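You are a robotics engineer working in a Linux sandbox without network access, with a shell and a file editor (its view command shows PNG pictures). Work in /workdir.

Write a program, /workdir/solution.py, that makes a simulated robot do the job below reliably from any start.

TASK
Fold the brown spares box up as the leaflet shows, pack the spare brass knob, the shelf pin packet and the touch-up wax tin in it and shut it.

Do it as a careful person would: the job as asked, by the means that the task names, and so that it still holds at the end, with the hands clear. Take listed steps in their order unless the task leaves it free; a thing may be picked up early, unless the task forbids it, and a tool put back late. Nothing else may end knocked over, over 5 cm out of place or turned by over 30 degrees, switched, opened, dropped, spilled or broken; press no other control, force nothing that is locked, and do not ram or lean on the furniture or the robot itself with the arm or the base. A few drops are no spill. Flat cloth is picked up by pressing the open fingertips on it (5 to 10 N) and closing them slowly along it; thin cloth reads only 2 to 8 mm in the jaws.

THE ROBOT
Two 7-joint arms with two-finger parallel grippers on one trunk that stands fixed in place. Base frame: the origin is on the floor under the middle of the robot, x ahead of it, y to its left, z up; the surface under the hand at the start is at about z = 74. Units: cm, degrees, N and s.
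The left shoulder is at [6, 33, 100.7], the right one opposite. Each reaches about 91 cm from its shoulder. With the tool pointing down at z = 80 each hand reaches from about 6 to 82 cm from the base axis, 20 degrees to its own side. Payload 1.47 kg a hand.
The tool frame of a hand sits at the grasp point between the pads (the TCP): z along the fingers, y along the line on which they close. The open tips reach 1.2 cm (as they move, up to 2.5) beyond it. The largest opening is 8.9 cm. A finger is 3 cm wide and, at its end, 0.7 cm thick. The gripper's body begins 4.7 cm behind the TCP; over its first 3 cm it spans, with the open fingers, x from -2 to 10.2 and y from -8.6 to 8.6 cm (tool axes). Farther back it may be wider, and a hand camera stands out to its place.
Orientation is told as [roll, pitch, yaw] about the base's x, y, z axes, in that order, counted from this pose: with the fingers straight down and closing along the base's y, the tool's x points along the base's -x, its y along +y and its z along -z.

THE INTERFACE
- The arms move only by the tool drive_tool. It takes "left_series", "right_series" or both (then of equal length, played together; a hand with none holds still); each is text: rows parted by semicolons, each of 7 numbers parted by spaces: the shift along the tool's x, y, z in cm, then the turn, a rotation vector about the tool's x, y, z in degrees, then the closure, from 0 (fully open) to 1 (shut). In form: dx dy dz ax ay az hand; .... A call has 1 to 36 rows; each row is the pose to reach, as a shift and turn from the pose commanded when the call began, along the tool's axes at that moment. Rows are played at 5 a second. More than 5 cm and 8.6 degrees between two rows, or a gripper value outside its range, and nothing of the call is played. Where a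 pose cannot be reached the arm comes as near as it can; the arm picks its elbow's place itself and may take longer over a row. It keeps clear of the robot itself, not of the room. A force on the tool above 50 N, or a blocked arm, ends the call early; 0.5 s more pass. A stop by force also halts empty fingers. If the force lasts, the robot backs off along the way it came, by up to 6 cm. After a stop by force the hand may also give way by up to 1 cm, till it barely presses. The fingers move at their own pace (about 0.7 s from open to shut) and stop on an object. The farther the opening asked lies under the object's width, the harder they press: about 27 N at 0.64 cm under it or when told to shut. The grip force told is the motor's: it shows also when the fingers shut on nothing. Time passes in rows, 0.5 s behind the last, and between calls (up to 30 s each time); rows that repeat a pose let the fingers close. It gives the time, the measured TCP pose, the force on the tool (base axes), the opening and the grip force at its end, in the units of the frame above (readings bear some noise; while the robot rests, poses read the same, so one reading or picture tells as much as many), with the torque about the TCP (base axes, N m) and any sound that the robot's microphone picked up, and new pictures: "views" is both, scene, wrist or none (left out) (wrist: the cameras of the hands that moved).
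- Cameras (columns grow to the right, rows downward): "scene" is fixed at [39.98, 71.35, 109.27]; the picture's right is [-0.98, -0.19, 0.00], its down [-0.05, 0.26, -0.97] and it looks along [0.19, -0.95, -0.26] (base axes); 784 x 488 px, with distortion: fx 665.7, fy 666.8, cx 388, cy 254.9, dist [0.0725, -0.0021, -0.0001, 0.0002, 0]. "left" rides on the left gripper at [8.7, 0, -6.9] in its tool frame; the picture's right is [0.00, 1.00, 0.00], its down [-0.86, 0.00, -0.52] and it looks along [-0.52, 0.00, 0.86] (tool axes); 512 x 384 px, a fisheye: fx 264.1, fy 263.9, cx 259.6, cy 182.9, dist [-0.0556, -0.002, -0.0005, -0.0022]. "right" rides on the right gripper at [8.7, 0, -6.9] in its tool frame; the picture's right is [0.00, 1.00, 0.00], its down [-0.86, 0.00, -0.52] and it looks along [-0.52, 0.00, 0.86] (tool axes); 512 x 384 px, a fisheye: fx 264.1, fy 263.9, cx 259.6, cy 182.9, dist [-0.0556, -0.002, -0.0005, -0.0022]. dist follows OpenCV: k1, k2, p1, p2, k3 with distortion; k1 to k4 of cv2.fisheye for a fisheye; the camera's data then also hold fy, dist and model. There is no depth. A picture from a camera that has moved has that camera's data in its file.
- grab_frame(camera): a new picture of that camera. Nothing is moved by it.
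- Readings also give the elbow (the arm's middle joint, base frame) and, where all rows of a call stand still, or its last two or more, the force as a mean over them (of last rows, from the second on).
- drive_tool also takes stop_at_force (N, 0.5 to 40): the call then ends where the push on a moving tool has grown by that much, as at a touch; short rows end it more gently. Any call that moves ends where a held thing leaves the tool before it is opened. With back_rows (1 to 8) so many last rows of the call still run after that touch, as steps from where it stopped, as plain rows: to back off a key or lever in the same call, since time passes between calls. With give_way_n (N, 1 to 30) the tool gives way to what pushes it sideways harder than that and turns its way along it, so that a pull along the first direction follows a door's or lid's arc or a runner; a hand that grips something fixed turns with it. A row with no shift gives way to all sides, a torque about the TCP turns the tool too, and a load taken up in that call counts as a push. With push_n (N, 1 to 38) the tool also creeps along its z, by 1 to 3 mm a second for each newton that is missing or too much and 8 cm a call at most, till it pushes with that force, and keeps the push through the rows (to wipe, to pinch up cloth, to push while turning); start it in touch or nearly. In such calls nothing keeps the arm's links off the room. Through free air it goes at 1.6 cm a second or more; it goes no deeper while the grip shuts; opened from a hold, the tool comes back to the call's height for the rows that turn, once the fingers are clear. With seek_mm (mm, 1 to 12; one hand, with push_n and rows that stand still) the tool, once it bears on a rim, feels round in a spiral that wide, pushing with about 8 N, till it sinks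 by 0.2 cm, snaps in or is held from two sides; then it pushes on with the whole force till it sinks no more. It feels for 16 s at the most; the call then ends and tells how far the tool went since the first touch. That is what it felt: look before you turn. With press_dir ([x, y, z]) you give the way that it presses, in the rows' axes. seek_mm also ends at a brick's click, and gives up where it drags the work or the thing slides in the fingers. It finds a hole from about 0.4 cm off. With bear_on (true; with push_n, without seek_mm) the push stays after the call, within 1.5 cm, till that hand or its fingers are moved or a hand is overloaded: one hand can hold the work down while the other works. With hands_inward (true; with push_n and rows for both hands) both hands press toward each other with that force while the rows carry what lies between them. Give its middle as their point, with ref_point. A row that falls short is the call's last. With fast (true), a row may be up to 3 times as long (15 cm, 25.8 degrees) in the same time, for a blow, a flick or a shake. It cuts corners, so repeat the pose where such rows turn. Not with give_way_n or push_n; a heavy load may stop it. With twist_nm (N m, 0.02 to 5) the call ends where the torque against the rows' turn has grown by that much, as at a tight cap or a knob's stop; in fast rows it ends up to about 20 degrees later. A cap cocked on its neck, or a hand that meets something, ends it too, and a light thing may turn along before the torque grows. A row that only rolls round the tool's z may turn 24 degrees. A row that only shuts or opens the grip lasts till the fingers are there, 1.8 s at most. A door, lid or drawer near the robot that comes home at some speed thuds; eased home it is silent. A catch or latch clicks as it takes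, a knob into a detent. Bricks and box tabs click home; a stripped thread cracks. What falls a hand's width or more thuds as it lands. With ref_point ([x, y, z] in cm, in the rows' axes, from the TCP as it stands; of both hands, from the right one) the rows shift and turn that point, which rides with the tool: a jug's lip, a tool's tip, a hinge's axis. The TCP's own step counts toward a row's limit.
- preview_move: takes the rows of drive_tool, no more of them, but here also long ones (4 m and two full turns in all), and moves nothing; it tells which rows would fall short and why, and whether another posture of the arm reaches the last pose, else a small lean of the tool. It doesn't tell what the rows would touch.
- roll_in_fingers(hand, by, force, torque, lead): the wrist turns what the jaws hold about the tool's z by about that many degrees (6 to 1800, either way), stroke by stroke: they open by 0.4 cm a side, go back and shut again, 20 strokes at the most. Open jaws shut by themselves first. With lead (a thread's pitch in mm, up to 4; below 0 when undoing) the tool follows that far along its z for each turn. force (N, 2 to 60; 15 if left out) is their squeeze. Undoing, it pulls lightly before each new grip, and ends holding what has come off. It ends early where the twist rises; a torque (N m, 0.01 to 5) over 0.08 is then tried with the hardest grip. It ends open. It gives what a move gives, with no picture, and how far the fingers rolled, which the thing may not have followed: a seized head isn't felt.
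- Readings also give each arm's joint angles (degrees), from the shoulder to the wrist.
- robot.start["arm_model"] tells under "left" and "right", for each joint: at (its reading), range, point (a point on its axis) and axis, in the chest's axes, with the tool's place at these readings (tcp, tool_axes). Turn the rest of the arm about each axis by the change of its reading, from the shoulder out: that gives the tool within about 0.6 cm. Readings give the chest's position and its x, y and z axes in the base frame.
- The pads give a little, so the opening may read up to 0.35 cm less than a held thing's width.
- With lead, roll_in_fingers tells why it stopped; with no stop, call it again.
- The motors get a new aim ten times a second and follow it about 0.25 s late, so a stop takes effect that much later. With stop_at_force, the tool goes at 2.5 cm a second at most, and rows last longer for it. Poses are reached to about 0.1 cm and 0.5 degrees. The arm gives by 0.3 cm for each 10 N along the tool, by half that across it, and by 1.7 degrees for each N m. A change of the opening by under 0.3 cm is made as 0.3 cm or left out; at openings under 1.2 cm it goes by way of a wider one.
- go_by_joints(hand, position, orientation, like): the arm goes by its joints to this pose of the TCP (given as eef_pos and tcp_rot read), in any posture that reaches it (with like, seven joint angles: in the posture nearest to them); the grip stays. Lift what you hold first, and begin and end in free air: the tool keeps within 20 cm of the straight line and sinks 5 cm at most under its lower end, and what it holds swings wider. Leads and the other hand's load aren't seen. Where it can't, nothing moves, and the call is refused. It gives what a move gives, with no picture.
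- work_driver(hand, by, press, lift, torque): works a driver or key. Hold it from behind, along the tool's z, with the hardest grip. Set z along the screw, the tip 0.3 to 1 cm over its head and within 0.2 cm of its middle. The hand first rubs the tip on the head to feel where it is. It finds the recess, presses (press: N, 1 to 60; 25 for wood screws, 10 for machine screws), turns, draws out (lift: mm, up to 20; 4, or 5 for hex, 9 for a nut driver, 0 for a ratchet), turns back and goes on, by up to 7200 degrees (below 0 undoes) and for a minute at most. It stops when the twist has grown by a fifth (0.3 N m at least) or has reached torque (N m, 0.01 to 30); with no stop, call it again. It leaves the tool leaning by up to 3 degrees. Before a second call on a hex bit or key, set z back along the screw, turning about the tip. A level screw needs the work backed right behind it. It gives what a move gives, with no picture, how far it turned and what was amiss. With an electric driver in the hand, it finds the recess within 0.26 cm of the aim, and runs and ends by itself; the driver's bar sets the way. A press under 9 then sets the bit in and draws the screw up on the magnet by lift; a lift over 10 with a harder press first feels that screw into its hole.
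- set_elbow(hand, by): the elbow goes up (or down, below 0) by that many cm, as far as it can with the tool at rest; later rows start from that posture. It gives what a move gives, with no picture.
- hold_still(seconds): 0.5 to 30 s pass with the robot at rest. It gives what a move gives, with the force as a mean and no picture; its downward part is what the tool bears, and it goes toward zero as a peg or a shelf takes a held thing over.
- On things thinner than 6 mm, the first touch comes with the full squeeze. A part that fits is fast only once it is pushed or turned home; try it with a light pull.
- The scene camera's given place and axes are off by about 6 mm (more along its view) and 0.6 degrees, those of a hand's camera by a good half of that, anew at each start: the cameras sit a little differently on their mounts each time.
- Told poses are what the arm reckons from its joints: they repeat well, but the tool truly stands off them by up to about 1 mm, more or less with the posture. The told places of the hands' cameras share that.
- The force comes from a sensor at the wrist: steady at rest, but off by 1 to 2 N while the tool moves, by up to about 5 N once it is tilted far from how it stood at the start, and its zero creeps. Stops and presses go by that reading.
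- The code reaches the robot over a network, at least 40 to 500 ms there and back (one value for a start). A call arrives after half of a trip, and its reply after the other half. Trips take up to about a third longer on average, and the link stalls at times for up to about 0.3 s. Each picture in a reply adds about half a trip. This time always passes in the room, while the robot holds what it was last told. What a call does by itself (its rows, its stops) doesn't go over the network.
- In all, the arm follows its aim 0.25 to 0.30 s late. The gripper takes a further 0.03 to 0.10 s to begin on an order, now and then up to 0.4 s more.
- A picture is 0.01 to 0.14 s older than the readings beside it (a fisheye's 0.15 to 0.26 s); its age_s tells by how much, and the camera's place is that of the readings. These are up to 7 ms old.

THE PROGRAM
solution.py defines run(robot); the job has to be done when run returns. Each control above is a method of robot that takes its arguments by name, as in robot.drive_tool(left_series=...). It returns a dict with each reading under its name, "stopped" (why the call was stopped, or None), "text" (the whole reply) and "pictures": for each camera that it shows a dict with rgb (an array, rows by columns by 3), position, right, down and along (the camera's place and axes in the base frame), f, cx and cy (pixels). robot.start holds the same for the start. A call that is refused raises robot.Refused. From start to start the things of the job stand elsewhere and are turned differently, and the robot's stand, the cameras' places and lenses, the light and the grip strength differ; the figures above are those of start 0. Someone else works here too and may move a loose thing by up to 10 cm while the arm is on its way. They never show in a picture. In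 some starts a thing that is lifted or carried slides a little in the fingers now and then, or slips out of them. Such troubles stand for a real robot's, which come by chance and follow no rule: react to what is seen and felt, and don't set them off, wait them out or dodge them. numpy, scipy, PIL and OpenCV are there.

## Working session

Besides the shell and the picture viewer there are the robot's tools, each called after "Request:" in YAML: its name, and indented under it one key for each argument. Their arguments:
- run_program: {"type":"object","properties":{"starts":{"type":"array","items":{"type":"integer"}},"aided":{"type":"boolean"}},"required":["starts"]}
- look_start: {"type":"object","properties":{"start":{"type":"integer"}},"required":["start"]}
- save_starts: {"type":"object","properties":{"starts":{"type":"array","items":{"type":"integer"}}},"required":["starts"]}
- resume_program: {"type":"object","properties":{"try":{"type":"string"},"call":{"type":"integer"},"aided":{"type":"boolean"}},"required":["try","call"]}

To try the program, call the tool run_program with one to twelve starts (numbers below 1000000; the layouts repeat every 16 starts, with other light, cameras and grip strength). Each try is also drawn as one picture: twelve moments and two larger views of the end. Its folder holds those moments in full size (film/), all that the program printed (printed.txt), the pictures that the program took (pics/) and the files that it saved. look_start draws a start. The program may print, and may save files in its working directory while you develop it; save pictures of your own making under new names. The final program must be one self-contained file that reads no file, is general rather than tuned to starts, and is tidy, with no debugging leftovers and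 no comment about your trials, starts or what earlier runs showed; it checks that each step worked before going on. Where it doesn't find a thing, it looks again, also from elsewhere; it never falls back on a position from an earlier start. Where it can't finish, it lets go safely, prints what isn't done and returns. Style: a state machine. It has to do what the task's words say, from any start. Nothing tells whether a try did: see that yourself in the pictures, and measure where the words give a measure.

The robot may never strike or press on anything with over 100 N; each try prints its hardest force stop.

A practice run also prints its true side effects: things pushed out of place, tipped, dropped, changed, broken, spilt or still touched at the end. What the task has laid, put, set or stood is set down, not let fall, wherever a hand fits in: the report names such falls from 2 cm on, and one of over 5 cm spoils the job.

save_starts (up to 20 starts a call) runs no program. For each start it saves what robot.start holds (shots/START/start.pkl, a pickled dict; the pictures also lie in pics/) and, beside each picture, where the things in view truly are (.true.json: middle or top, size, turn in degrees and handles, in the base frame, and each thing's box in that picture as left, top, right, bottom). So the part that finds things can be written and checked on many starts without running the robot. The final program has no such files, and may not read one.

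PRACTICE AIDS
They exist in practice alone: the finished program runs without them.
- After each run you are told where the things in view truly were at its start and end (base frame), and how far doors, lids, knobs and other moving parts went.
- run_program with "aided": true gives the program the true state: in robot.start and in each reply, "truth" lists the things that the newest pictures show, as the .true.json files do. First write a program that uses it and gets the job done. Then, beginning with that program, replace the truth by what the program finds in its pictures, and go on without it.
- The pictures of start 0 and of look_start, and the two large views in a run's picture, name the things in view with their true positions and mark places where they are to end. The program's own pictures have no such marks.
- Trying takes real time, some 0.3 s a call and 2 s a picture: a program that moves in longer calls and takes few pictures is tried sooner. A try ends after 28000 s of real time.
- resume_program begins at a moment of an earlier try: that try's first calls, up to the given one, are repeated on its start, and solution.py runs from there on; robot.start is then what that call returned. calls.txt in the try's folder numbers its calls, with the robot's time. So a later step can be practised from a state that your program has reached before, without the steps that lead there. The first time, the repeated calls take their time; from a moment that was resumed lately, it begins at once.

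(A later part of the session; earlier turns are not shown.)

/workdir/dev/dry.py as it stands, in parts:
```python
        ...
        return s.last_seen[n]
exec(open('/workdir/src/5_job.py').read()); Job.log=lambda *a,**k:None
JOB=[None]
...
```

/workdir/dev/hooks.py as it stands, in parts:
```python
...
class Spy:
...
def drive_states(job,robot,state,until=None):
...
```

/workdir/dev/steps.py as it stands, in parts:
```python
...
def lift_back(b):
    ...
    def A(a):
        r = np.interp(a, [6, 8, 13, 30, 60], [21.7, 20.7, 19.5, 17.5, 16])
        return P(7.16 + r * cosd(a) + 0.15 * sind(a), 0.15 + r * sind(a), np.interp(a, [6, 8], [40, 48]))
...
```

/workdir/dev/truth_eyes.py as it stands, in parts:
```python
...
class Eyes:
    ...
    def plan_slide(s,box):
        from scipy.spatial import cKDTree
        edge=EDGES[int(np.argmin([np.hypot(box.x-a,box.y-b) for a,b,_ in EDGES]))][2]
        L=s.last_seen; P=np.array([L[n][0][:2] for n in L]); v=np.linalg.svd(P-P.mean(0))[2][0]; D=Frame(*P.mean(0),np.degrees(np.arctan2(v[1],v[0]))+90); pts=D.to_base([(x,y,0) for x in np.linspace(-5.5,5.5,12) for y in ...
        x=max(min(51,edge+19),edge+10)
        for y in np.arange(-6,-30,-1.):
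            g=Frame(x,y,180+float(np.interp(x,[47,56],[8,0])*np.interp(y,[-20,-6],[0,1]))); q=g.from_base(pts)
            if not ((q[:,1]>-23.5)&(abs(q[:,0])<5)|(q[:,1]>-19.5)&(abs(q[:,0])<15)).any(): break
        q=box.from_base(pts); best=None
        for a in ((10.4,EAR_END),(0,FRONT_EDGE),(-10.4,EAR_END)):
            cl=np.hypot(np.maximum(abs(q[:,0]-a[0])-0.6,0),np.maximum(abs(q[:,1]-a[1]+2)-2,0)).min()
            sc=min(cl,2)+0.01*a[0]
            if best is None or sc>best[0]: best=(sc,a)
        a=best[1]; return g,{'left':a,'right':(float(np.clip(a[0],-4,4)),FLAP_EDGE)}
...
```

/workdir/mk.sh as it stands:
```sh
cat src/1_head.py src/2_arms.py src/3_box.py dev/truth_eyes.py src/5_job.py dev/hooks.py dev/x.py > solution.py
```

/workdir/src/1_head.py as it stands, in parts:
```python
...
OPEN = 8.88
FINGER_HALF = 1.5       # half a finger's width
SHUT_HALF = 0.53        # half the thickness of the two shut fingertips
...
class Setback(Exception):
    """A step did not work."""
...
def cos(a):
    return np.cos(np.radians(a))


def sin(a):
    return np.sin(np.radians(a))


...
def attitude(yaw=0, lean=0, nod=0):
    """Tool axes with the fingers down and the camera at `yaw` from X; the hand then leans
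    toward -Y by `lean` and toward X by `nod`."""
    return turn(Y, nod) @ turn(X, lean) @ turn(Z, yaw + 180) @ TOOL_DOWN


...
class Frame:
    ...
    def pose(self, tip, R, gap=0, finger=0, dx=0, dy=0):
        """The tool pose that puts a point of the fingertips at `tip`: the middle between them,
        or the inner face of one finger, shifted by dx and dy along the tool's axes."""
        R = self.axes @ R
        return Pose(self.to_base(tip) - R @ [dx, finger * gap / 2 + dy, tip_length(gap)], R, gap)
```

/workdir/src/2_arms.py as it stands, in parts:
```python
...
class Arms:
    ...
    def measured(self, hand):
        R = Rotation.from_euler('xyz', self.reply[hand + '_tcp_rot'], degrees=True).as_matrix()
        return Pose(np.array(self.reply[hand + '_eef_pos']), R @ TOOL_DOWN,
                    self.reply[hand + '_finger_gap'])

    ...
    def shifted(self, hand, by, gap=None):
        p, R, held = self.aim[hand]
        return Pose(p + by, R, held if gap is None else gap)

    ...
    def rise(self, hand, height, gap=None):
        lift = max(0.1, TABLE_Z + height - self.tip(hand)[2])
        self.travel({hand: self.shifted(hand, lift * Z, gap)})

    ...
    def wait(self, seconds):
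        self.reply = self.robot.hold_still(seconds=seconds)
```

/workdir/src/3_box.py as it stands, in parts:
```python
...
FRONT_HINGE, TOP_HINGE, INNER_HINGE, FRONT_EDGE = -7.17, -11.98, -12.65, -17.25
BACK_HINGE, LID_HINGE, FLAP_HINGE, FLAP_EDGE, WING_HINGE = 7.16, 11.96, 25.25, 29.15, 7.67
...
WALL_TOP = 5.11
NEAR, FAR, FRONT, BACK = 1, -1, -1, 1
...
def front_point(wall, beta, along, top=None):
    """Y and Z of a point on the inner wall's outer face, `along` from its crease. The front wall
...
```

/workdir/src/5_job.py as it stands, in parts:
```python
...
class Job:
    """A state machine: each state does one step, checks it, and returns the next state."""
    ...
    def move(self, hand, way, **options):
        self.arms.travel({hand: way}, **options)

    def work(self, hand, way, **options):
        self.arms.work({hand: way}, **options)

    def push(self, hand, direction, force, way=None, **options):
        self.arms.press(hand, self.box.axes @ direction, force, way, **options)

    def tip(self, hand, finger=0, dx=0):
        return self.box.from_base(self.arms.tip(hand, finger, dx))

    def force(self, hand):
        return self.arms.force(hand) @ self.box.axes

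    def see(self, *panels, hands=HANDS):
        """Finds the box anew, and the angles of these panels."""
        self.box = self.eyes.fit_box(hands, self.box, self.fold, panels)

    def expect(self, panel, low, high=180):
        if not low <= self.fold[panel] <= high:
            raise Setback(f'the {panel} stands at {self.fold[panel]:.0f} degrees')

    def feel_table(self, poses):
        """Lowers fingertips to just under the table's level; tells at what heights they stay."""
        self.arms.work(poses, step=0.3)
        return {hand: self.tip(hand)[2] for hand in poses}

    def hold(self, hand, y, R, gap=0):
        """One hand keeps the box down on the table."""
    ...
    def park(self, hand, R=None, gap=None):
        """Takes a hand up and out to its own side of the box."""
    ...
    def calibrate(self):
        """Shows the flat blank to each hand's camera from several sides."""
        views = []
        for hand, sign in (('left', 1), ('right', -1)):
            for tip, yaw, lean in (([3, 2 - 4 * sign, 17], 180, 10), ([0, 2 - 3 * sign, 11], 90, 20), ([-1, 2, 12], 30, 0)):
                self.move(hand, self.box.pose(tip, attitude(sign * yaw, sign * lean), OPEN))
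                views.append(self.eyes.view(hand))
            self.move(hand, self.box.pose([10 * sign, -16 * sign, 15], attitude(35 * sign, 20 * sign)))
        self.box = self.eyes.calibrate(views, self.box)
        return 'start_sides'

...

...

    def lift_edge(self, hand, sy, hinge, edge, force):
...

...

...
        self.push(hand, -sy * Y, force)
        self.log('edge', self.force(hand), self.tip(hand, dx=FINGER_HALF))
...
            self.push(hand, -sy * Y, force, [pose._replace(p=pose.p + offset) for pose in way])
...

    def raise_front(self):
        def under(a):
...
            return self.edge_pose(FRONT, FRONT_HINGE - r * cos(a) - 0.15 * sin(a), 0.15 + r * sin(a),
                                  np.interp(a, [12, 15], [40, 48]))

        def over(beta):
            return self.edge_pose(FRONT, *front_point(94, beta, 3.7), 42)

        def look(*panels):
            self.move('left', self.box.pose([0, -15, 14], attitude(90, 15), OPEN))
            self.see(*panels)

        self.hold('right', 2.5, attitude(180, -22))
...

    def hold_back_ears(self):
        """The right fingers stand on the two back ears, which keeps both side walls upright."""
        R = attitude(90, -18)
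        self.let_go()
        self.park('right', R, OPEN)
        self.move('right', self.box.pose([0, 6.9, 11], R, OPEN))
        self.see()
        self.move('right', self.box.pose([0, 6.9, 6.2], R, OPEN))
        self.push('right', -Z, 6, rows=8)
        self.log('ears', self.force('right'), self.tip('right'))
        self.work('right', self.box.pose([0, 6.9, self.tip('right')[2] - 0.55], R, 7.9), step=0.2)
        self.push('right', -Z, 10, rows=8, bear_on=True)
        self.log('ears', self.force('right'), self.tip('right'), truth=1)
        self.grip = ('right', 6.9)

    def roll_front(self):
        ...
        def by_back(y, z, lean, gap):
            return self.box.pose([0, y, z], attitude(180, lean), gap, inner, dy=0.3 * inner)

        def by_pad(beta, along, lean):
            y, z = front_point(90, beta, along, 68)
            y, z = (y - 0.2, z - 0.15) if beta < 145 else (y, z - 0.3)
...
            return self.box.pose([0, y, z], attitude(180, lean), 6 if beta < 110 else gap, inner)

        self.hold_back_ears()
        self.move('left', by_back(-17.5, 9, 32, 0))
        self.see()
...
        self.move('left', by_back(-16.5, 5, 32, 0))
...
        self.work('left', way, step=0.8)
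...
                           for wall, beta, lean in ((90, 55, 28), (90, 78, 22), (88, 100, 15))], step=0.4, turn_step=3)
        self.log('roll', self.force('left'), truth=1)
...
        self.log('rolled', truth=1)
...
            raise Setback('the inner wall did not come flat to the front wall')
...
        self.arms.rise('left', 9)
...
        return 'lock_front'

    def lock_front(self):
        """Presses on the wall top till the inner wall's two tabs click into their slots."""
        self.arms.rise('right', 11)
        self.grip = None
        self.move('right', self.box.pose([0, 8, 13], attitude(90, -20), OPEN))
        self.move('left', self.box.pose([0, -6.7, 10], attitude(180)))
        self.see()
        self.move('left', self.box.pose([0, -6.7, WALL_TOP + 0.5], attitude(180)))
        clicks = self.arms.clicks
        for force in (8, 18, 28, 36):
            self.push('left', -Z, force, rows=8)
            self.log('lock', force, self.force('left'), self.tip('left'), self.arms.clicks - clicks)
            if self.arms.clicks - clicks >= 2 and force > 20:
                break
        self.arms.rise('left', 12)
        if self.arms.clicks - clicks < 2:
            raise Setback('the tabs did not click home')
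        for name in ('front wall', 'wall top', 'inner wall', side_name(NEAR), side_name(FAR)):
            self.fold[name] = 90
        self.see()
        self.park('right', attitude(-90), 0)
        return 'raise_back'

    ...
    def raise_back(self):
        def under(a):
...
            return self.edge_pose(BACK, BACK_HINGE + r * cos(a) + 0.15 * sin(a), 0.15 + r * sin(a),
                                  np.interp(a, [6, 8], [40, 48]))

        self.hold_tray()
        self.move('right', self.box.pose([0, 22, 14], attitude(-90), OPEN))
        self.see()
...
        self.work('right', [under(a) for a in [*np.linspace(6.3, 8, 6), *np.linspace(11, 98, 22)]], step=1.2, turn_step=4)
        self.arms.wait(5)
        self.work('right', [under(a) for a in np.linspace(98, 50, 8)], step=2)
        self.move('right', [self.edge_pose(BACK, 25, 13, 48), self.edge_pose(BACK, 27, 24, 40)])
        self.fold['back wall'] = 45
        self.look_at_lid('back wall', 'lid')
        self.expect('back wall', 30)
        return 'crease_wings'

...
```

Request:
run_program:
  starts: [4,10]
  aided: true

```text
start 4: the program ran to its end; ended at 35 s after 27 calls; force stops 0; side effects: none; picture: runs/041_start4/film.png
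truly, at the start (base frame, cm): brown spares box middle [59.5, -12.4, 74.1], turned -144.0 degrees; spare brass knob middle [64.6, 25.1, 75.8], turned 132.0 degrees; brown spares box inside top [59.6, -12.5, 74.3], turned -144.0 degrees; shelf pin packet middle [58.8, 19.9, 75.3], turned 138.0 degrees; touch-up wax tin middle [53.0, 14.7, 75.3], turned 132.0 degrees; brown spares box right front ear middle [45.3, -10.6, 74.1], turned to -0.0 degrees (shut 90.0, open 0.0); brown spares box right side middle [50.9, -18.5, 74.1], turned to -0.0 degrees (shut 90.0, open 0.0); brown spares box front wall middle [53.9, -4.6, 74.1], turned to -0.0 degrees (shut 90.0, open 0.0); brown spares box wall top middle [52.3, -2.4, 74.1], turned to -0.0 degrees (shut 90.0, open 0.0); brown spares box inner wall middle [50.7, -0.2, 74.1], turned to 0.0 degrees (shut 90.0, open 0.0); spares dish middle [58.8, 19.9, 74.7], turned 132.0 degrees; brown spares box right back ear middle [56.5, -26.2, 74.1], turned to 0.0 degrees (shut 90.0, open 0.0); brown spares box left front ear middle [62.4, 1.7, 74.1], turned to -0.0 degrees (shut 90.0, open 0.0); brown spares box back wall middle [65.1, -20.1, 74.1], turned to -0.0 degrees (shut 90.0, open 0.0); brown spares box left side middle [68.1, -6.2, 74.1], turned to -0.0 degrees (shut 90.0, open 0.0); brown spares box right lid wing middle [62.8, -33.3, 74.1], turned to 0.0 degrees (shut 90.0, open 0.0)
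truly, at the end (base frame, cm): brown spares box middle [50.9, -16.9, 74.2], turned -175.0 degrees; spare brass knob middle [64.6, 25.1, 75.8], turned 132.0 degrees; brown spares box inside top [50.9, -17.1, 74.3], turned -175.0 degrees; shelf pin packet middle [58.8, 19.9, 75.3], turned 138.0 degrees; touch-up wax tin middle [53.0, 14.7, 75.3], turned 132.0 degrees; brown spares box lid flap middle [53.2, -44.0, 74.2], turned to -0.0 degrees (shut 90.0, open 0.0); brown spares box right front ear middle [39.5, -8.1, 74.2], turned to 0.9 degrees (shut 90.0, open 0.0); brown spares box inner wall middle [49.6, -1.9, 74.2], turned to -0.0 degrees (shut 90.0, open 0.0); brown spares box wall top middle [49.8, -4.6, 74.2], turned to -0.0 degrees (shut 90.0, open 0.0); brown spares box front wall middle [50.0, -7.4, 74.2], turned to 0.0 degrees (shut 90.0, open 0.0); brown spares box lid middle [52.5, -35.5, 74.2], turned to 0.0 degrees (shut 90.0, open 0.0); brown spares box right lid wing middle [43.0, -36.6, 74.2], turned to 0.0 degrees (shut 90.0, open 0.0); brown spares box right side middle [40.3, -17.8, 74.2], turned to -0.0 degrees (shut 90.0, open 0.0); brown spares box left lid wing middle [62.0, -34.9, 74.2], turned to 0.0 degrees (shut 90.0, open 0.0); brown spares box left front ear middle [60.5, -6.3, 74.2], turned to 0.0 degrees (shut 90.0, open 0.0); brown spares box back wall middle [51.7, -26.4, 74.2], turned to -0.0 degrees (shut 90.0, open 0.0)
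truly, parts that move: brown spares box right front ear turns from 90 (shut) to 0 (open) degrees: -0 at the start, -0 to 1.3 on the way, 0.9 at the end; brown spares box right side turns from 90 (shut) to 0 (open) degrees: -0 at the start, -0 to -0 on the way, -0 at the end; brown spares box front wall turns from 90 (shut) to 0 (open) degrees: -0 at the start, -0 to -0 on the way, 0 at the end; brown spares box wall top turns from 90 (shut) to 0 (open) degrees: -0 at the start, -0 to -0 on the way, -0 at the end; brown spares box inner wall turns from 90 (shut) to 0 (open) degrees: 0 at the start, 0 to 0 on the way, -0 at the end; brown spares box right back ear turns from 90 (shut) to 0 (open) degrees: 0 at the start, 0 to 0 on the way, 0 at the end; brown spares box left front ear turns from 90 (shut) to 0 (open) degrees: -0 at the start, -0 to -0 on the way, 0 at the end; brown spares box back wall turns from 90 (shut) to 0 (open) degrees: -0 at the start, -0 to -0 on the way, -0 at the end
done  box=(50.9 -16.9 184.9)

start 10: the program ran to its end; ended at 39 s after 27 calls; force stops 0; side effects: none; picture: runs/041_start10/film.png
truly, at the start (base frame, cm): brown spares box middle [48.2, -5.3, 74.1], turned 150.0 degrees; spare brass knob middle [44.4, 35.4, 75.8], turned 177.0 degrees; brown spares box inside top [48.2, -5.4, 74.3], turned 150.0 degrees; shelf pin packet middle [44.0, 27.6, 75.3], turned -177.0 degrees; touch-up wax tin middle [43.6, 19.8, 75.3], turned 177.0 degrees; brown spares box right side middle [39.1, 0.0, 74.1], turned to -0.0 degrees (shut 90.0, open 0.0); brown spares box back wall middle [43.4, -13.6, 74.1], turned to -0.0 degrees (shut 90.0, open 0.0); brown spares box front wall middle [53.0, 3.0, 74.1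], turned to -0.0 degrees (shut 90.0, open 0.0); brown spares box right back ear middle [34.3, -8.2, 74.1], turned to 0.0 degrees (shut 90.0, open 0.0); brown spares box wall top middle [54.4, 5.4, 74.1], turned to -0.0 degrees (shut 90.0, open 0.0); brown spares box left side middle [57.4, -10.6, 74.1], turned to -0.0 degrees (shut 90.0, open 0.0); brown spares box right front ear middle [44.0, 8.4, 74.1], turned to -0.0 degrees (shut 90.0, open 0.0); brown spares box inner wall middle [55.8, 7.7, 74.1], turned to -0.0 degrees (shut 90.0, open 0.0); brown spares box left back ear middle [52.6, -18.8, 74.1], turned to 0.0 degrees (shut 90.0, open 0.0); brown spares box left front ear middle [62.3, -2.1, 74.1], turned to -0.0 degrees (shut 90.0, open 0.0); brown spares box lid middle [38.9, -21.4, 74.1], turned to -0.0 degrees (shut 90.0, open 0.0)
truly, at the end (base frame, cm): brown spares box middle [51.0, -9.0, 74.2], turned -176.0 degrees; spare brass knob middle [44.4, 35.4, 75.8], turned 177.0 degrees; brown spares box inside top [51.0, -9.2, 74.3], turned -176.0 degrees; shelf pin packet middle [44.0, 27.6, 75.3], turned -177.0 degrees; touch-up wax tin middle [43.6, 19.8, 75.3], turned 177.0 degrees; brown spares box lid flap middle [53.1, -36.1, 74.2], turned to -0.0 degrees (shut 90.0, open 0.0); brown spares box inner wall middle [49.8, 6.0, 74.2], turned to -0.0 degrees (shut 90.0, open 0.0); brown spares box wall top middle [50.0, 3.3, 74.2], turned to -0.0 degrees (shut 90.0, open 0.0); brown spares box front wall middle [50.3, 0.6, 74.2], turned to 0.0 degrees (shut 90.0, open 0.0); brown spares box lid middle [52.4, -27.6, 74.2], turned to 0.1 degrees (shut 90.0, open 0.0); brown spares box right front ear middle [39.7, -0.1, 74.2], turned to 0.0 degrees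 (shut 90.0, open 0.0); brown spares box left front ear middle [60.8, 1.5, 74.2], turned to 0.0 degrees (shut 90.0, open 0.0); brown spares box left lid wing middle [61.9, -27.1, 74.2], turned to 0.0 degrees (shut 90.0, open 0.0); brown spares box right lid wing middle [43.0, -28.6, 74.2], turned to -0.0 degrees (shut 90.0, open 0.0); spares dish middle [44.0, 27.6, 74.7], turned 177.0 degrees; brown spares box back wall middle [51.7, -18.5, 74.1], turned to -0.0 degrees (shut 90.0, open 0.0)
truly, parts that move: brown spares box right side turns from 90 (shut) to 0 (open) degrees: -0 at the start, -0 to -0 on the way, -0 at the end; brown spares box back wall turns from 90 (shut) to 0 (open) degrees: -0 at the start, -0 to -0 on the way, -0 at the end; brown spares box front wall turns from 90 (shut) to 0 (open) degrees: -0 at the start, -0 to -0 on the way, 0 at the end; brown spares box right back ear turns from 90 (shut) to 0 (open) degrees: 0 at the start, 0 to 0 on the way, 0 at the end; brown spares box wall top turns from 90 (shut) to 0 (open) degrees: -0 at the start, -0 to -0 on the way, -0 at the end; brown spares box left side turns from 90 (shut) to 0 (open) degrees: -0 at the start, -0 to -0 on the way, -0 at the end; brown spares box right front ear turns from 90 (shut) to 0 (open) degrees: -0 at the start, -0 to -0 on the way, 0 at the end; brown spares box inner wall turns from 90 (shut) to 0 (open) degrees: -0 at the start, -0 to -0 on the way, -0 at the end
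done  box=(51.0 -9.0 184.4)
```

Request:
resume_program:
  try: "039_start1"
  call: 174
  aided: true

```text
start 1: the program ran to its end; ended at 309 s after 23 calls; force stops 0; side effects: spares box front is still touched; spares box inner is still touched; spares box right back ear is still touched; spares box left back ear is still touched; picture: runs/042_start1/film.png
truly, at the start (base frame, cm): brown spares box middle [45.5, -24.7, 74.1], turned -162.0 degrees; spare brass knob middle [49.7, 21.9, 75.8], turned -147.0 degrees; brown spares box inside top [45.6, -24.8, 74.3], turned -162.0 degrees; shelf pin packet middle [54.0, 15.3, 75.3], turned -141.0 degrees; touch-up wax tin middle [58.2, 8.8, 75.3], turned -147.0 degrees; brown spares box front wall middle [42.6, -15.5, 74.1], turned to -0.0 degrees (shut 90.0, open 0.0); brown spares box wall top middle [41.8, -12.9, 74.1], turned to -0.0 degrees (shut 90.0, open 0.0); spares dish middle [54.0, 15.3, 74.7], turned -147.0 degrees; brown spares box inner wall middle [41.0, -10.4, 74.1], turned to 0.0 degrees (shut 90.0, open 0.0); brown spares box right front ear middle [32.5, -18.6, 74.1], turned to -0.0 degrees (shut 90.0, open 0.0); brown spares box left front ear middle [52.6, -12.2, 74.1], turned to -0.0 degrees (shut 90.0, open 0.0); brown spares box right side middle [35.5, -27.9, 74.1], turned to -0.0 degrees (shut 90.0, open 0.0); brown spares box left side middle [55.6, -21.4, 74.1], turned to -0.0 degrees (shut 90.0, open 0.0); brown spares box back wall middle [48.5, -33.8, 74.1], turned to -0.0 degrees (shut 90.0, open 0.0); brown spares box right back ear middle [38.4, -37.0, 74.1], turned to 0.0 degrees (shut 90.0, open 0.0); brown spares box left back ear middle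 [58.5, -30.5, 74.1], turned to 0.0 degrees (shut 90.0, open 0.0)
truly, at the end (base frame, cm): brown spares box middle [46.9, -21.0, 74.2], turned -171.0 degrees; spare brass knob middle [49.7, 21.9, 75.8], turned -147.0 degrees; brown spares box inside top [47.0, -21.2, 74.3], turned -171.0 degrees; shelf pin packet middle [54.0, 15.3, 75.3], turned -141.0 degrees; touch-up wax tin middle [58.2, 8.8, 75.3], turned -147.0 degrees; brown spares box wall top middle [45.9, -14.3, 79.1], turned to 69.3 degrees (shut 90.0, open 0.0); brown spares box inner wall middle [46.0, -14.6, 76.8], turned to 110.8 degrees (shut 90.0, open 0.0); brown spares box front wall middle [45.9, -13.9, 76.6], turned to 90.5 degrees (shut 90.0, open 0.0); brown spares box back wall middle [48.4, -30.5, 74.2], turned to 0.0 degrees (shut 90.0, open 0.0); brown spares box left front ear middle [51.0, -13.5, 76.5], turned to 90.0 degrees (shut 90.0, open 0.0); brown spares box left back ear middle [53.3, -26.6, 76.5], turned to 96.4 degrees (shut 90.0, open 0.0); brown spares box right back ear middle [42.6, -28.2, 76.5], turned to 97.1 degrees (shut 90.0, open 0.0); brown spares box left side middle [54.9, -19.8, 76.6], turned to 91.6 degrees (shut 90.0, open 0.0); brown spares box right side middle [38.9, -22.2, 76.6], turned to 91.6 degrees (shut 90.0, open 0.0); brown spares box lid middle [49.8, -39.4, 74.2], turned to -0.0 degrees (shut 90.0, open 0.0); brown spares box left lid wing middle [59.2, -38.3, 74.2], turned to 0.0 degrees (shut 90.0, open 0.0)
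truly, parts that move: brown spares box front wall turns from 90 (shut) to 0 (open) degrees: -0 at the start, -0.1 to 93 on the way, 90.5 at the end; brown spares box wall top turns from 90 (shut) to 0 (open) degrees: -0 at the start, -0 to 98.3 on the way, 69.3 at the end; brown spares box inner wall turns from 90 (shut) to 0 (open) degrees: 0 at the start, 0 to 110.8 on the way, 110.8 at the end; brown spares box right front ear turns from 90 (shut) to 0 (open) degrees: -0 at the start, -13.3 to 147.6 on the way, 90 at the end; brown spares box left front ear turns from 90 (shut) to 0 (open) degrees: -0 at the start, -12.3 to 147.2 on the way, 90 at the end; brown spares box right side turns from 90 (shut) to 0 (open) degrees: -0 at the start, -0 to 142.8 on the way, 91.6 at the end; brown spares box left side turns from 90 (shut) to 0 (open) degrees: -0 at the start, -0 to 142.4 on the way, 91.6 at the end; brown spares box back wall turns from 90 (shut) to 0 (open) degrees: -0 at the start, -0.6 to 2.3 on the way, 0 at the end
```

```bash
cd /workdir; for d in runs/041* runs/042*; do echo == $d; grep -v '^   q' $d/log.txt | cut -c1-190 | head -22; done
```

```text
== runs/041_start10
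== survey call 0 t <function Spy.__getattr__.<locals>.g at 0x7fef89779760> 16:48:49
== slide_blank call 6 t 0 16:49:20
  see  box=(48.2 -5.3 150.0) 
slide -0.10 (0.01 -18.89 0.15) (0.03 30.66 0.08) (0.16 -2.68 -0.10) (-0.26 2.85 0.40)  box=(48.3 -5.2 149.8)
slide -0.28 (0.03 -18.93 0.16) (0.01 30.60 0.08) (-0.01 -5.78 1.00) (-0.72 6.63 1.10)  box=(48.3 -5.1 149.9)
slide -0.28 (0.00 -18.93 0.06) (0.09 30.58 0.01) (-0.32 -6.03 1.70) (-0.09 6.52 0.50)  box=(49.0 -6.0 158.4)
slide -0.31 (-0.06 -18.85 0.03) (-0.04 30.64 0.12) (-0.36 -5.62 1.60) (-0.17 6.63 -0.20)  box=(49.7 -7.0 167.0)
slide -0.34 (-0.06 -18.84 0.06) (-0.04 30.66 0.14) (0.34 -6.09 1.60) (0.12 6.63 0.40)  box=(50.4 -8.0 175.5)
slide -0.37 (-0.05 -18.78 0.03) (-0.07 30.71 0.07) (-0.88 -6.15 1.60) (0.01 6.52 0.00)  box=(51.0 -9.0 184.3)
  see  box=(51.0 -9.0 184.4) 
== runs/041_start4
== survey call 0 t <function Spy.__getattr__.<locals>.g at 0x7f75e5379760> 16:48:53
== slide_blank call 6 t 0 16:49:12
  see  box=(59.5 -12.4 215.7) 
slide -0.10 (10.38 -14.33 0.09) (4.07 30.81 0.08) (0.74 -4.11 0.60) (-0.36 4.81 0.90)  box=(59.4 -12.4 216.1)
slide -0.21 (10.38 -14.33 0.09) (4.12 30.80 0.08) (1.33 -7.74 3.30) (-0.87 5.30 0.00)  box=(59.4 -12.4 216.0)
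slide -0.21 (10.38 -14.36 -0.01) (4.12 30.74 0.08) (1.28 -6.56 1.80) (-1.25 5.76 0.30)  box=(57.2 -13.5 208.3)
slide -0.24 (10.35 -14.38 -0.02) (4.12 30.73 0.04) (1.70 -7.01 0.90) (-0.60 6.50 0.70)  box=(55.1 -14.7 200.4)
slide -0.25 (10.42 -14.38 0.03) (4.03 30.69 0.04) (1.24 -6.51 0.20) (-0.83 6.53 0.10)  box=(53.0 -15.7 192.8)
slide -0.27 (10.42 -14.38 0.11) (4.09 30.65 0.11) (1.53 -7.44 0.30) (-0.55 7.06 -0.80)  box=(50.8 -16.9 185.0)
  see  box=(50.9 -16.9 184.9) 
== runs/042_start1
resumed FBE=91 FFE=89 FS=92 FW=52 NBE=94 NFE=89 NS=92 WT=16 box=(47.0 -21.0 188.7) 
roll 105 (0.49 -0.08 5.00) (-0.09 -2.73 4.64) 6 6.09 1.60 
roll 120 (0.43 -0.47 3.70) (-0.10 -3.20 3.61) 3.99 4.11 0.60 
roll 135 (-0.22 0.54 3.00) (-0.13 -3.66 2.73) 3.43 3.63 0.20 
roll 148 (-0.14 1.74 3.90) (-0.14 -4.12 2.10) 3.30 3.36 1.30 FBE=99 FFE=90 FS=92 FW=90 IW=46 NBE=100 NFE=90 NS=92 WT=98 box=(47.0 -21.3 188.8)
roll 158 (0.24 1.58 2.80) (-0.08 -4.74 1.61) 3.09 3.12 1.10 FBE=98 FFE=90 FS=92 FW=90 IW=58 NBE=99 NFE=90 NS=92 WT=98 box=(47.0 -21.2 188.8)
roll 165 (0.10 3.32 2.60) (-0.06 -5.05 1.57) 2.67 2.88 3.40 FBE=96 FFE=90 FS=92 FW=90 IW=59 NBE=97 NFE=90 NS=92 WT=98 box=(46.9 -21.0 188.8)
roll 170 (-0.11 3.25 3.10) (-0.09 -5.23 1.61) 2.34 2.79 12.60 FBE=95 FFE=90 FS=92 FW=90 IW=61 NBE=96 NFE=90 NS=92 WT=97 box=(46.9 -20.9 188.6)
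roll 175 (0.46 2.36 4.30) (-0.08 -5.56 1.65) 2.01 2.43 12.80 FBE=95 FFE=90 FS=92 FW=90 IW=81 NBE=96 NFE=90 NS=92 WT=82 box=(46.9 -20.9 188.8)
roll 180 (0.54 2.24 4.70) (-0.09 -5.97 1.72) 1.69 2.01 8.30 FBE=95 FFE=90 FS=92 FW=90 IW=98 NBE=96 NFE=90 NS=92 WT=72 box=(46.9 -20.9 188.8)
roll 186 (0.31 1.37 3.00) (-0.14 -6.42 1.80) 1.08 1.23 26.30 FBE=96 FFE=90 FS=92 FW=90 IW=111 NBE=97 NFE=90 NS=92 WT=69 box=(46.9 -21.0 188.5)
```

```bash
cd /workdir
python3 - <<'E'
s=open('src/5_job.py').read()
a=s.index("    def edge_pose("); b=s.index("    def hold_back_ears(")
s=s[:a]+'''    def edge_pose(self, sy, y, z, lean, spin=0, nod=0):
        """The fingers' narrow faces against the blank's front or back end."""
        return self.box.pose([0, y, z], attitude((spin - 90) * sy, -lean * sy, nod), 2.4, dx=FINGER_HALF)

    def lift_edge(self, hand, sy, hinge, edge, force):
        """Gets under a cut edge that lies on the table: one finger lifts it by friction, the other
        stays low, takes it over, and leans back into a ramp."""
        length, half = abs(edge - hinge), 1.2 + SHUT_HALF

        def at(z, above, lean, spin, nod):
            height = z + above * cos(lean)
            out = np.sqrt(length ** 2 - height ** 2) + half * abs(sin(spin)) - above * sin(lean)
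            return self.edge_pose(sy, hinge + sy * out, level + z, lean, spin, nod)

        self.move(hand, self.edge_pose(sy, edge + sy, 10, 0, 5))
        self.move(hand, self.edge_pose(sy, edge + sy, 0.6, 0, 5))
        level = self.feel_table({hand: self.edge_pose(sy, edge + sy, -0.2, 0, 5)})[hand]
        stations = [(0, 0, 0, 5, 0), (0.5, 0.4, 0, 5, 15), (0.5, 0.4, 0, -5, 15), (0.6, 0.8, 8, -5, 0), (2.1, 0.8, 38, 0, 0)]
        self.work(hand, [self.edge_pose(sy, edge + sy, level, 0, 5), at(*stations[0])], step=0.3)
        self.push(hand, -sy * Y, force)
        self.log('edge', self.force(hand), self.tip(hand, dx=FINGER_HALF))
        for first, last in zip(stations, stations[1:]):
            offset = (self.arms.aim[hand].p - at(*first).p) * [1, 1, 0]
            way = [at(*station) for station in np.linspace(first, last, 7)[1:]]
            self.push(hand, -sy * Y, force, [pose._replace(p=pose.p + offset) for pose in way])
            self.log('edge', self.force(hand), self.tip(hand, dx=FINGER_HALF), truth=1)

    def raise_front(self):
        def under(a):
            r = np.interp(a, [12, 15, 25, 45, 70, 90], [9.3, 8.9, 8.3, 8.2, 8.4, 8.6])
            return self.edge_pose(FRONT, FRONT_HINGE - r * cos(a) - 0.15 * sin(a), 0.15 + r * sin(a),
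                                  np.interp(a, [12, 15], [40, 48]))

        def over(beta):
            return self.edge_pose(FRONT, *front_point(94, beta, 3.7), 42)

        def look(*panels):
            self.move('left', self.box.pose([0, -15, 14], attitude(90, 15), OPEN))
            self.see(*panels)

        self.hold('right', 2.5, attitude(180, -22))
        look()
        self.lift_edge('left', FRONT, FRONT_HINGE, FRONT_EDGE, 5)
        self.work('left', [under(a) for a in [*np.linspace(14, 17, 3), *np.linspace(22, 88, 10)]], step=0.7, turn_step=4)
        self.work('left', [over(beta) for beta in (10, 22, 34, 45)], step=0.6)
        self.arms.wait(5)
        self.move('left', [over(15), under(80), under(65), self.edge_pose(FRONT, -16, 8, 35)], step=1.5)
        self.fold['front wall'], self.fold['wall top'] = 52, 16
        look('front wall', 'wall top', 'inner wall')
        self.expect('front wall', 35)
        self.park('left', attitude(180, 32), 0)
        return 'roll_front'

'''+s[b:]
a=s.index("        def by_pad(beta, along, lean):"); b=s.index("    def lock_front(")
s=s[:a]+'''        def by_pad(beta, along, lean):
            y, z = front_point(90, beta, along, 68)
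            y, z = (y - 0.2, z - 0.15) if beta < 145 else (y, z - 0.3)
            gap = (y - FRONT_HINGE + 0.18) * cos(lean) + max(0, -sin(lean)) * (WALL_TOP - z)
            return self.box.pose([0, y, z], attitude(180, lean), 6 if beta < 110 else gap, inner)

        self.hold_back_ears()
        self.move('left', by_back(-17.5, 9, 32, 0))
        self.see()
        bent = self.fold['wall top'] + self.fold['inner wall'] - 6
        self.move('left', by_back(-16.5, 5, 32, 0))
        way = [by_back(*front_point(wall, bent, 2.9), 32, 0) for wall in (35, 45, 55, 65)]
        way += [by_back(*front_point(wall, max(bent, beta), along), 32, 6.5) for wall, beta, along in ((82, 15, 3.5), (88, 30, 3.8))]
        self.work('left', way, step=0.8)
        self.work('left', [by_back(*front_point(wall, max(bent, beta), 4), lean, 6.5)
                           for wall, beta, lean in ((90, 55, 28), (90, 78, 22), (88, 100, 15))], step=0.4, turn_step=3)
        self.log('roll', self.force('left'), truth=1)
        self.work('left', [by_pad(*station) for station in ((105, 3.9, 12), (120, 3.85, 6), (135, 3.85, 0), (148, 3.85, -6),
                                                            (158, 3.85, -12))], step=0.3, turn_step=3)
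        for station in ((167, 3.75, -12), (174, 3.6, -12), (180, 3.5, -12), (186, 3.4, -8)):
            self.work('left', [by_pad(*station)] * 2, step=0.3, turn_step=3)
            self.log('roll', station[0], self.force('left'), self.tip('left', inner), self.arms.measured('left').gap, self.arms.reply['left_gripper_force'])
        self.log('rolled', truth=1)
        if self.arms.measured('left').gap > 1.7:
            raise Setback('the inner wall did not come flat to the front wall')
        self.work('left', self.arms.shifted('left', 0 * Z, 3.5))
        self.arms.rise('left', 9)
        self.fold['front wall'], self.fold['wall top'], self.fold['inner wall'] = 90, 71, 107
        return 'lock_front'

'''+s[b:]
s=s.replace("r = np.interp(a, [6, 8, 13, 30, 60], [21.7, 20.7, 19.5, 17.5, 16])","r = np.interp(a, [6, 8, 13, 30, 60], [21.2, 20.5, 19.5, 17.5, 16])")
s=s.replace("self.lift_edge('right', BACK, BACK_HINGE, FLAP_EDGE, 5)","self.lift_edge('right', BACK, BACK_HINGE, FLAP_EDGE, 4)")
s=s.replace("([-1, 2, 12], 20, 0))","([-1, 2, 12], 30, 0))").replace("attitude(20 * sign, 20 * sign)))\n        self.box = self.eyes.calibrate","attitude(35 * sign, 20 * sign)))\n        self.box = self.eyes.calibrate")
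open('src/5_job.py','w').write(s)
s=open('dev/truth_eyes.py').read()
s=s.replace("float(np.interp(x,[47,56],[188,180]))","180+float(np.interp(x,[47,56],[8,0])*np.interp(y,[-20,-6],[0,1]))")
open('dev/truth_eyes.py','w').write(s)
E
cat > dev/x.py <<'E'
def run(robot):
    robot=Spy(robot); drive_states(Job(robot),robot,'survey')
E
sh mk.sh; sed -i 's/if STATE\[0\]==.start_sides. and/if STATE[0]=="slide_blank" and p[2]<77: f=JOB[0].box.axes@Y*(-7 if h=="left" else 7)\n            if STATE[0]=="start_sides" and/' dev/dry.py; python3 dev/dry.py; grep -A2 'see FS=.. NS=.. box' runs/039_start13/log.txt | grep 'q right' | head -2
```

```text
survey           clear 19.8 (call 1) low 29.4 reach L 40-40 R 40-41 
slide_blank      clear 20.8 (call 3) low 5.9 reach L 37-49 R 36-41 
calibrate        clear 9.0 (call 18) low 15.2 reach L 33-59 R 38-50 
start_sides      clear 13.4 (call 33) low 3.6 reach L 34-38 R 47-55 
fold_sides       clear 3.3 (call 45) low 4.8 reach L 35-54 R 38-44 (12, 12, [8.0, 2.0, 12.0], [8.0, 10.0, 12.0])
fold_front_ears  clear 5.9 (call 61) low 4.8 reach L 31-53 R 38-38 
fold_back_ears   clear 7.3 (call 80) low 4.6 reach L 38-42 R 25-52 
raise_front      clear 5.4 (call 106) low 4.7 reach L 36-43 R 38-43 
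roll_front       clear 4.3 (call 122) low 6.4 reach L 36-55 R 38-43 (9, 8, [0.0, -2.0, 21.0], [-0.0, 11.0, 20.0])
lock_front       clear 5.7 (call 129) low 11.4 reach L 51-54 R 38-42 
raise_back       clear 2.4 (call 155) low 4.8 reach L 47-52 R 33-50 (12, 2, [0.0, 3.0, 14.0], [-2.0, 8.0, 17.0])
crease_wings     clear 6.4 (call 161) low 6.0 reach L 47-47 R 23-59 
crease_flap      clear 1.1 (call 172) low 6.0 reach L 37-47 R 33-49 (14, 6, [0.0, 2.0, 17.0], [3.0, 8.0, 20.0])
pack             clear 17.7 (call 198) low 5.6 reach L 37-59 R 49-49 
close_wings      clear 7.2 (call 217) low 4.2 reach L 31-43 R 49-59 
tuck_flap        clear 4.5 (call 234) low 5.3 reach L 37-53 R 38-49 (12, 7, [0.0, 3.0, 15.0], [2.0, 14.0, 13.0])
241 calls 1803 rows
(47, -8, 184) [('lo', 0, 'fold_front_ears', 25.9), ('lo', 1, 'crease_wings', 19.0), ('hi', 0, 'calibrate', 53.7), ('hi', 1, 'crease_wings', 55.4)]
(47, -18, 184) [('lo', 0, 'close_wings', 32.5), ('lo', 1, 'crease_wings', 22.4), ('hi', 0, 'calibrate', 61.1), ('hi', 1, 'close_wings', 58.9)]
(47, -8, 192) [('lo', 0, 'close_wings', 24.9), ('lo', 1, 'crease_wings', 23.4), ('hi', 0, 'calibrate', 53.8), ('hi', 1, 'close_wings', 59.8)]
(54, -20, 184) [('lo', 0, 'close_wings', 39.1), ('lo', 1, 'crease_wings', 29.2), ('hi', 0, 'calibrate', 67.0), ('hi', 1, 'close_wings', 66.0)]
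(58, -6, 184) [('lo', 0, 'fold_front_ears', 34.1), ('lo', 1, 'crease_wings', 29.3), ('hi', 0, 'calibrate', 60.5), ('hi', 1, 'crease_wings', 66.0)]
(58, -6, 178) [('lo', 0, 'close_wings', 34.8), ('lo', 1, 'crease_wings', 26.2), ('hi', 0, 'fold_front_ears', 61.1), ('hi', 1, 'close_wings', 63.0)]
(53, -20, 180) [('lo', 0, 'fold_front_ears', 38.7), ('lo', 1, 'crease_wings', 26.1), ('hi', 0, 'calibrate', 66.3), ('hi', 1, 'close_wings', 62.7)]
   q right [ -47   17   30   90  -15   35 -175] [  -6   53   52  114   10   57 -144]
```

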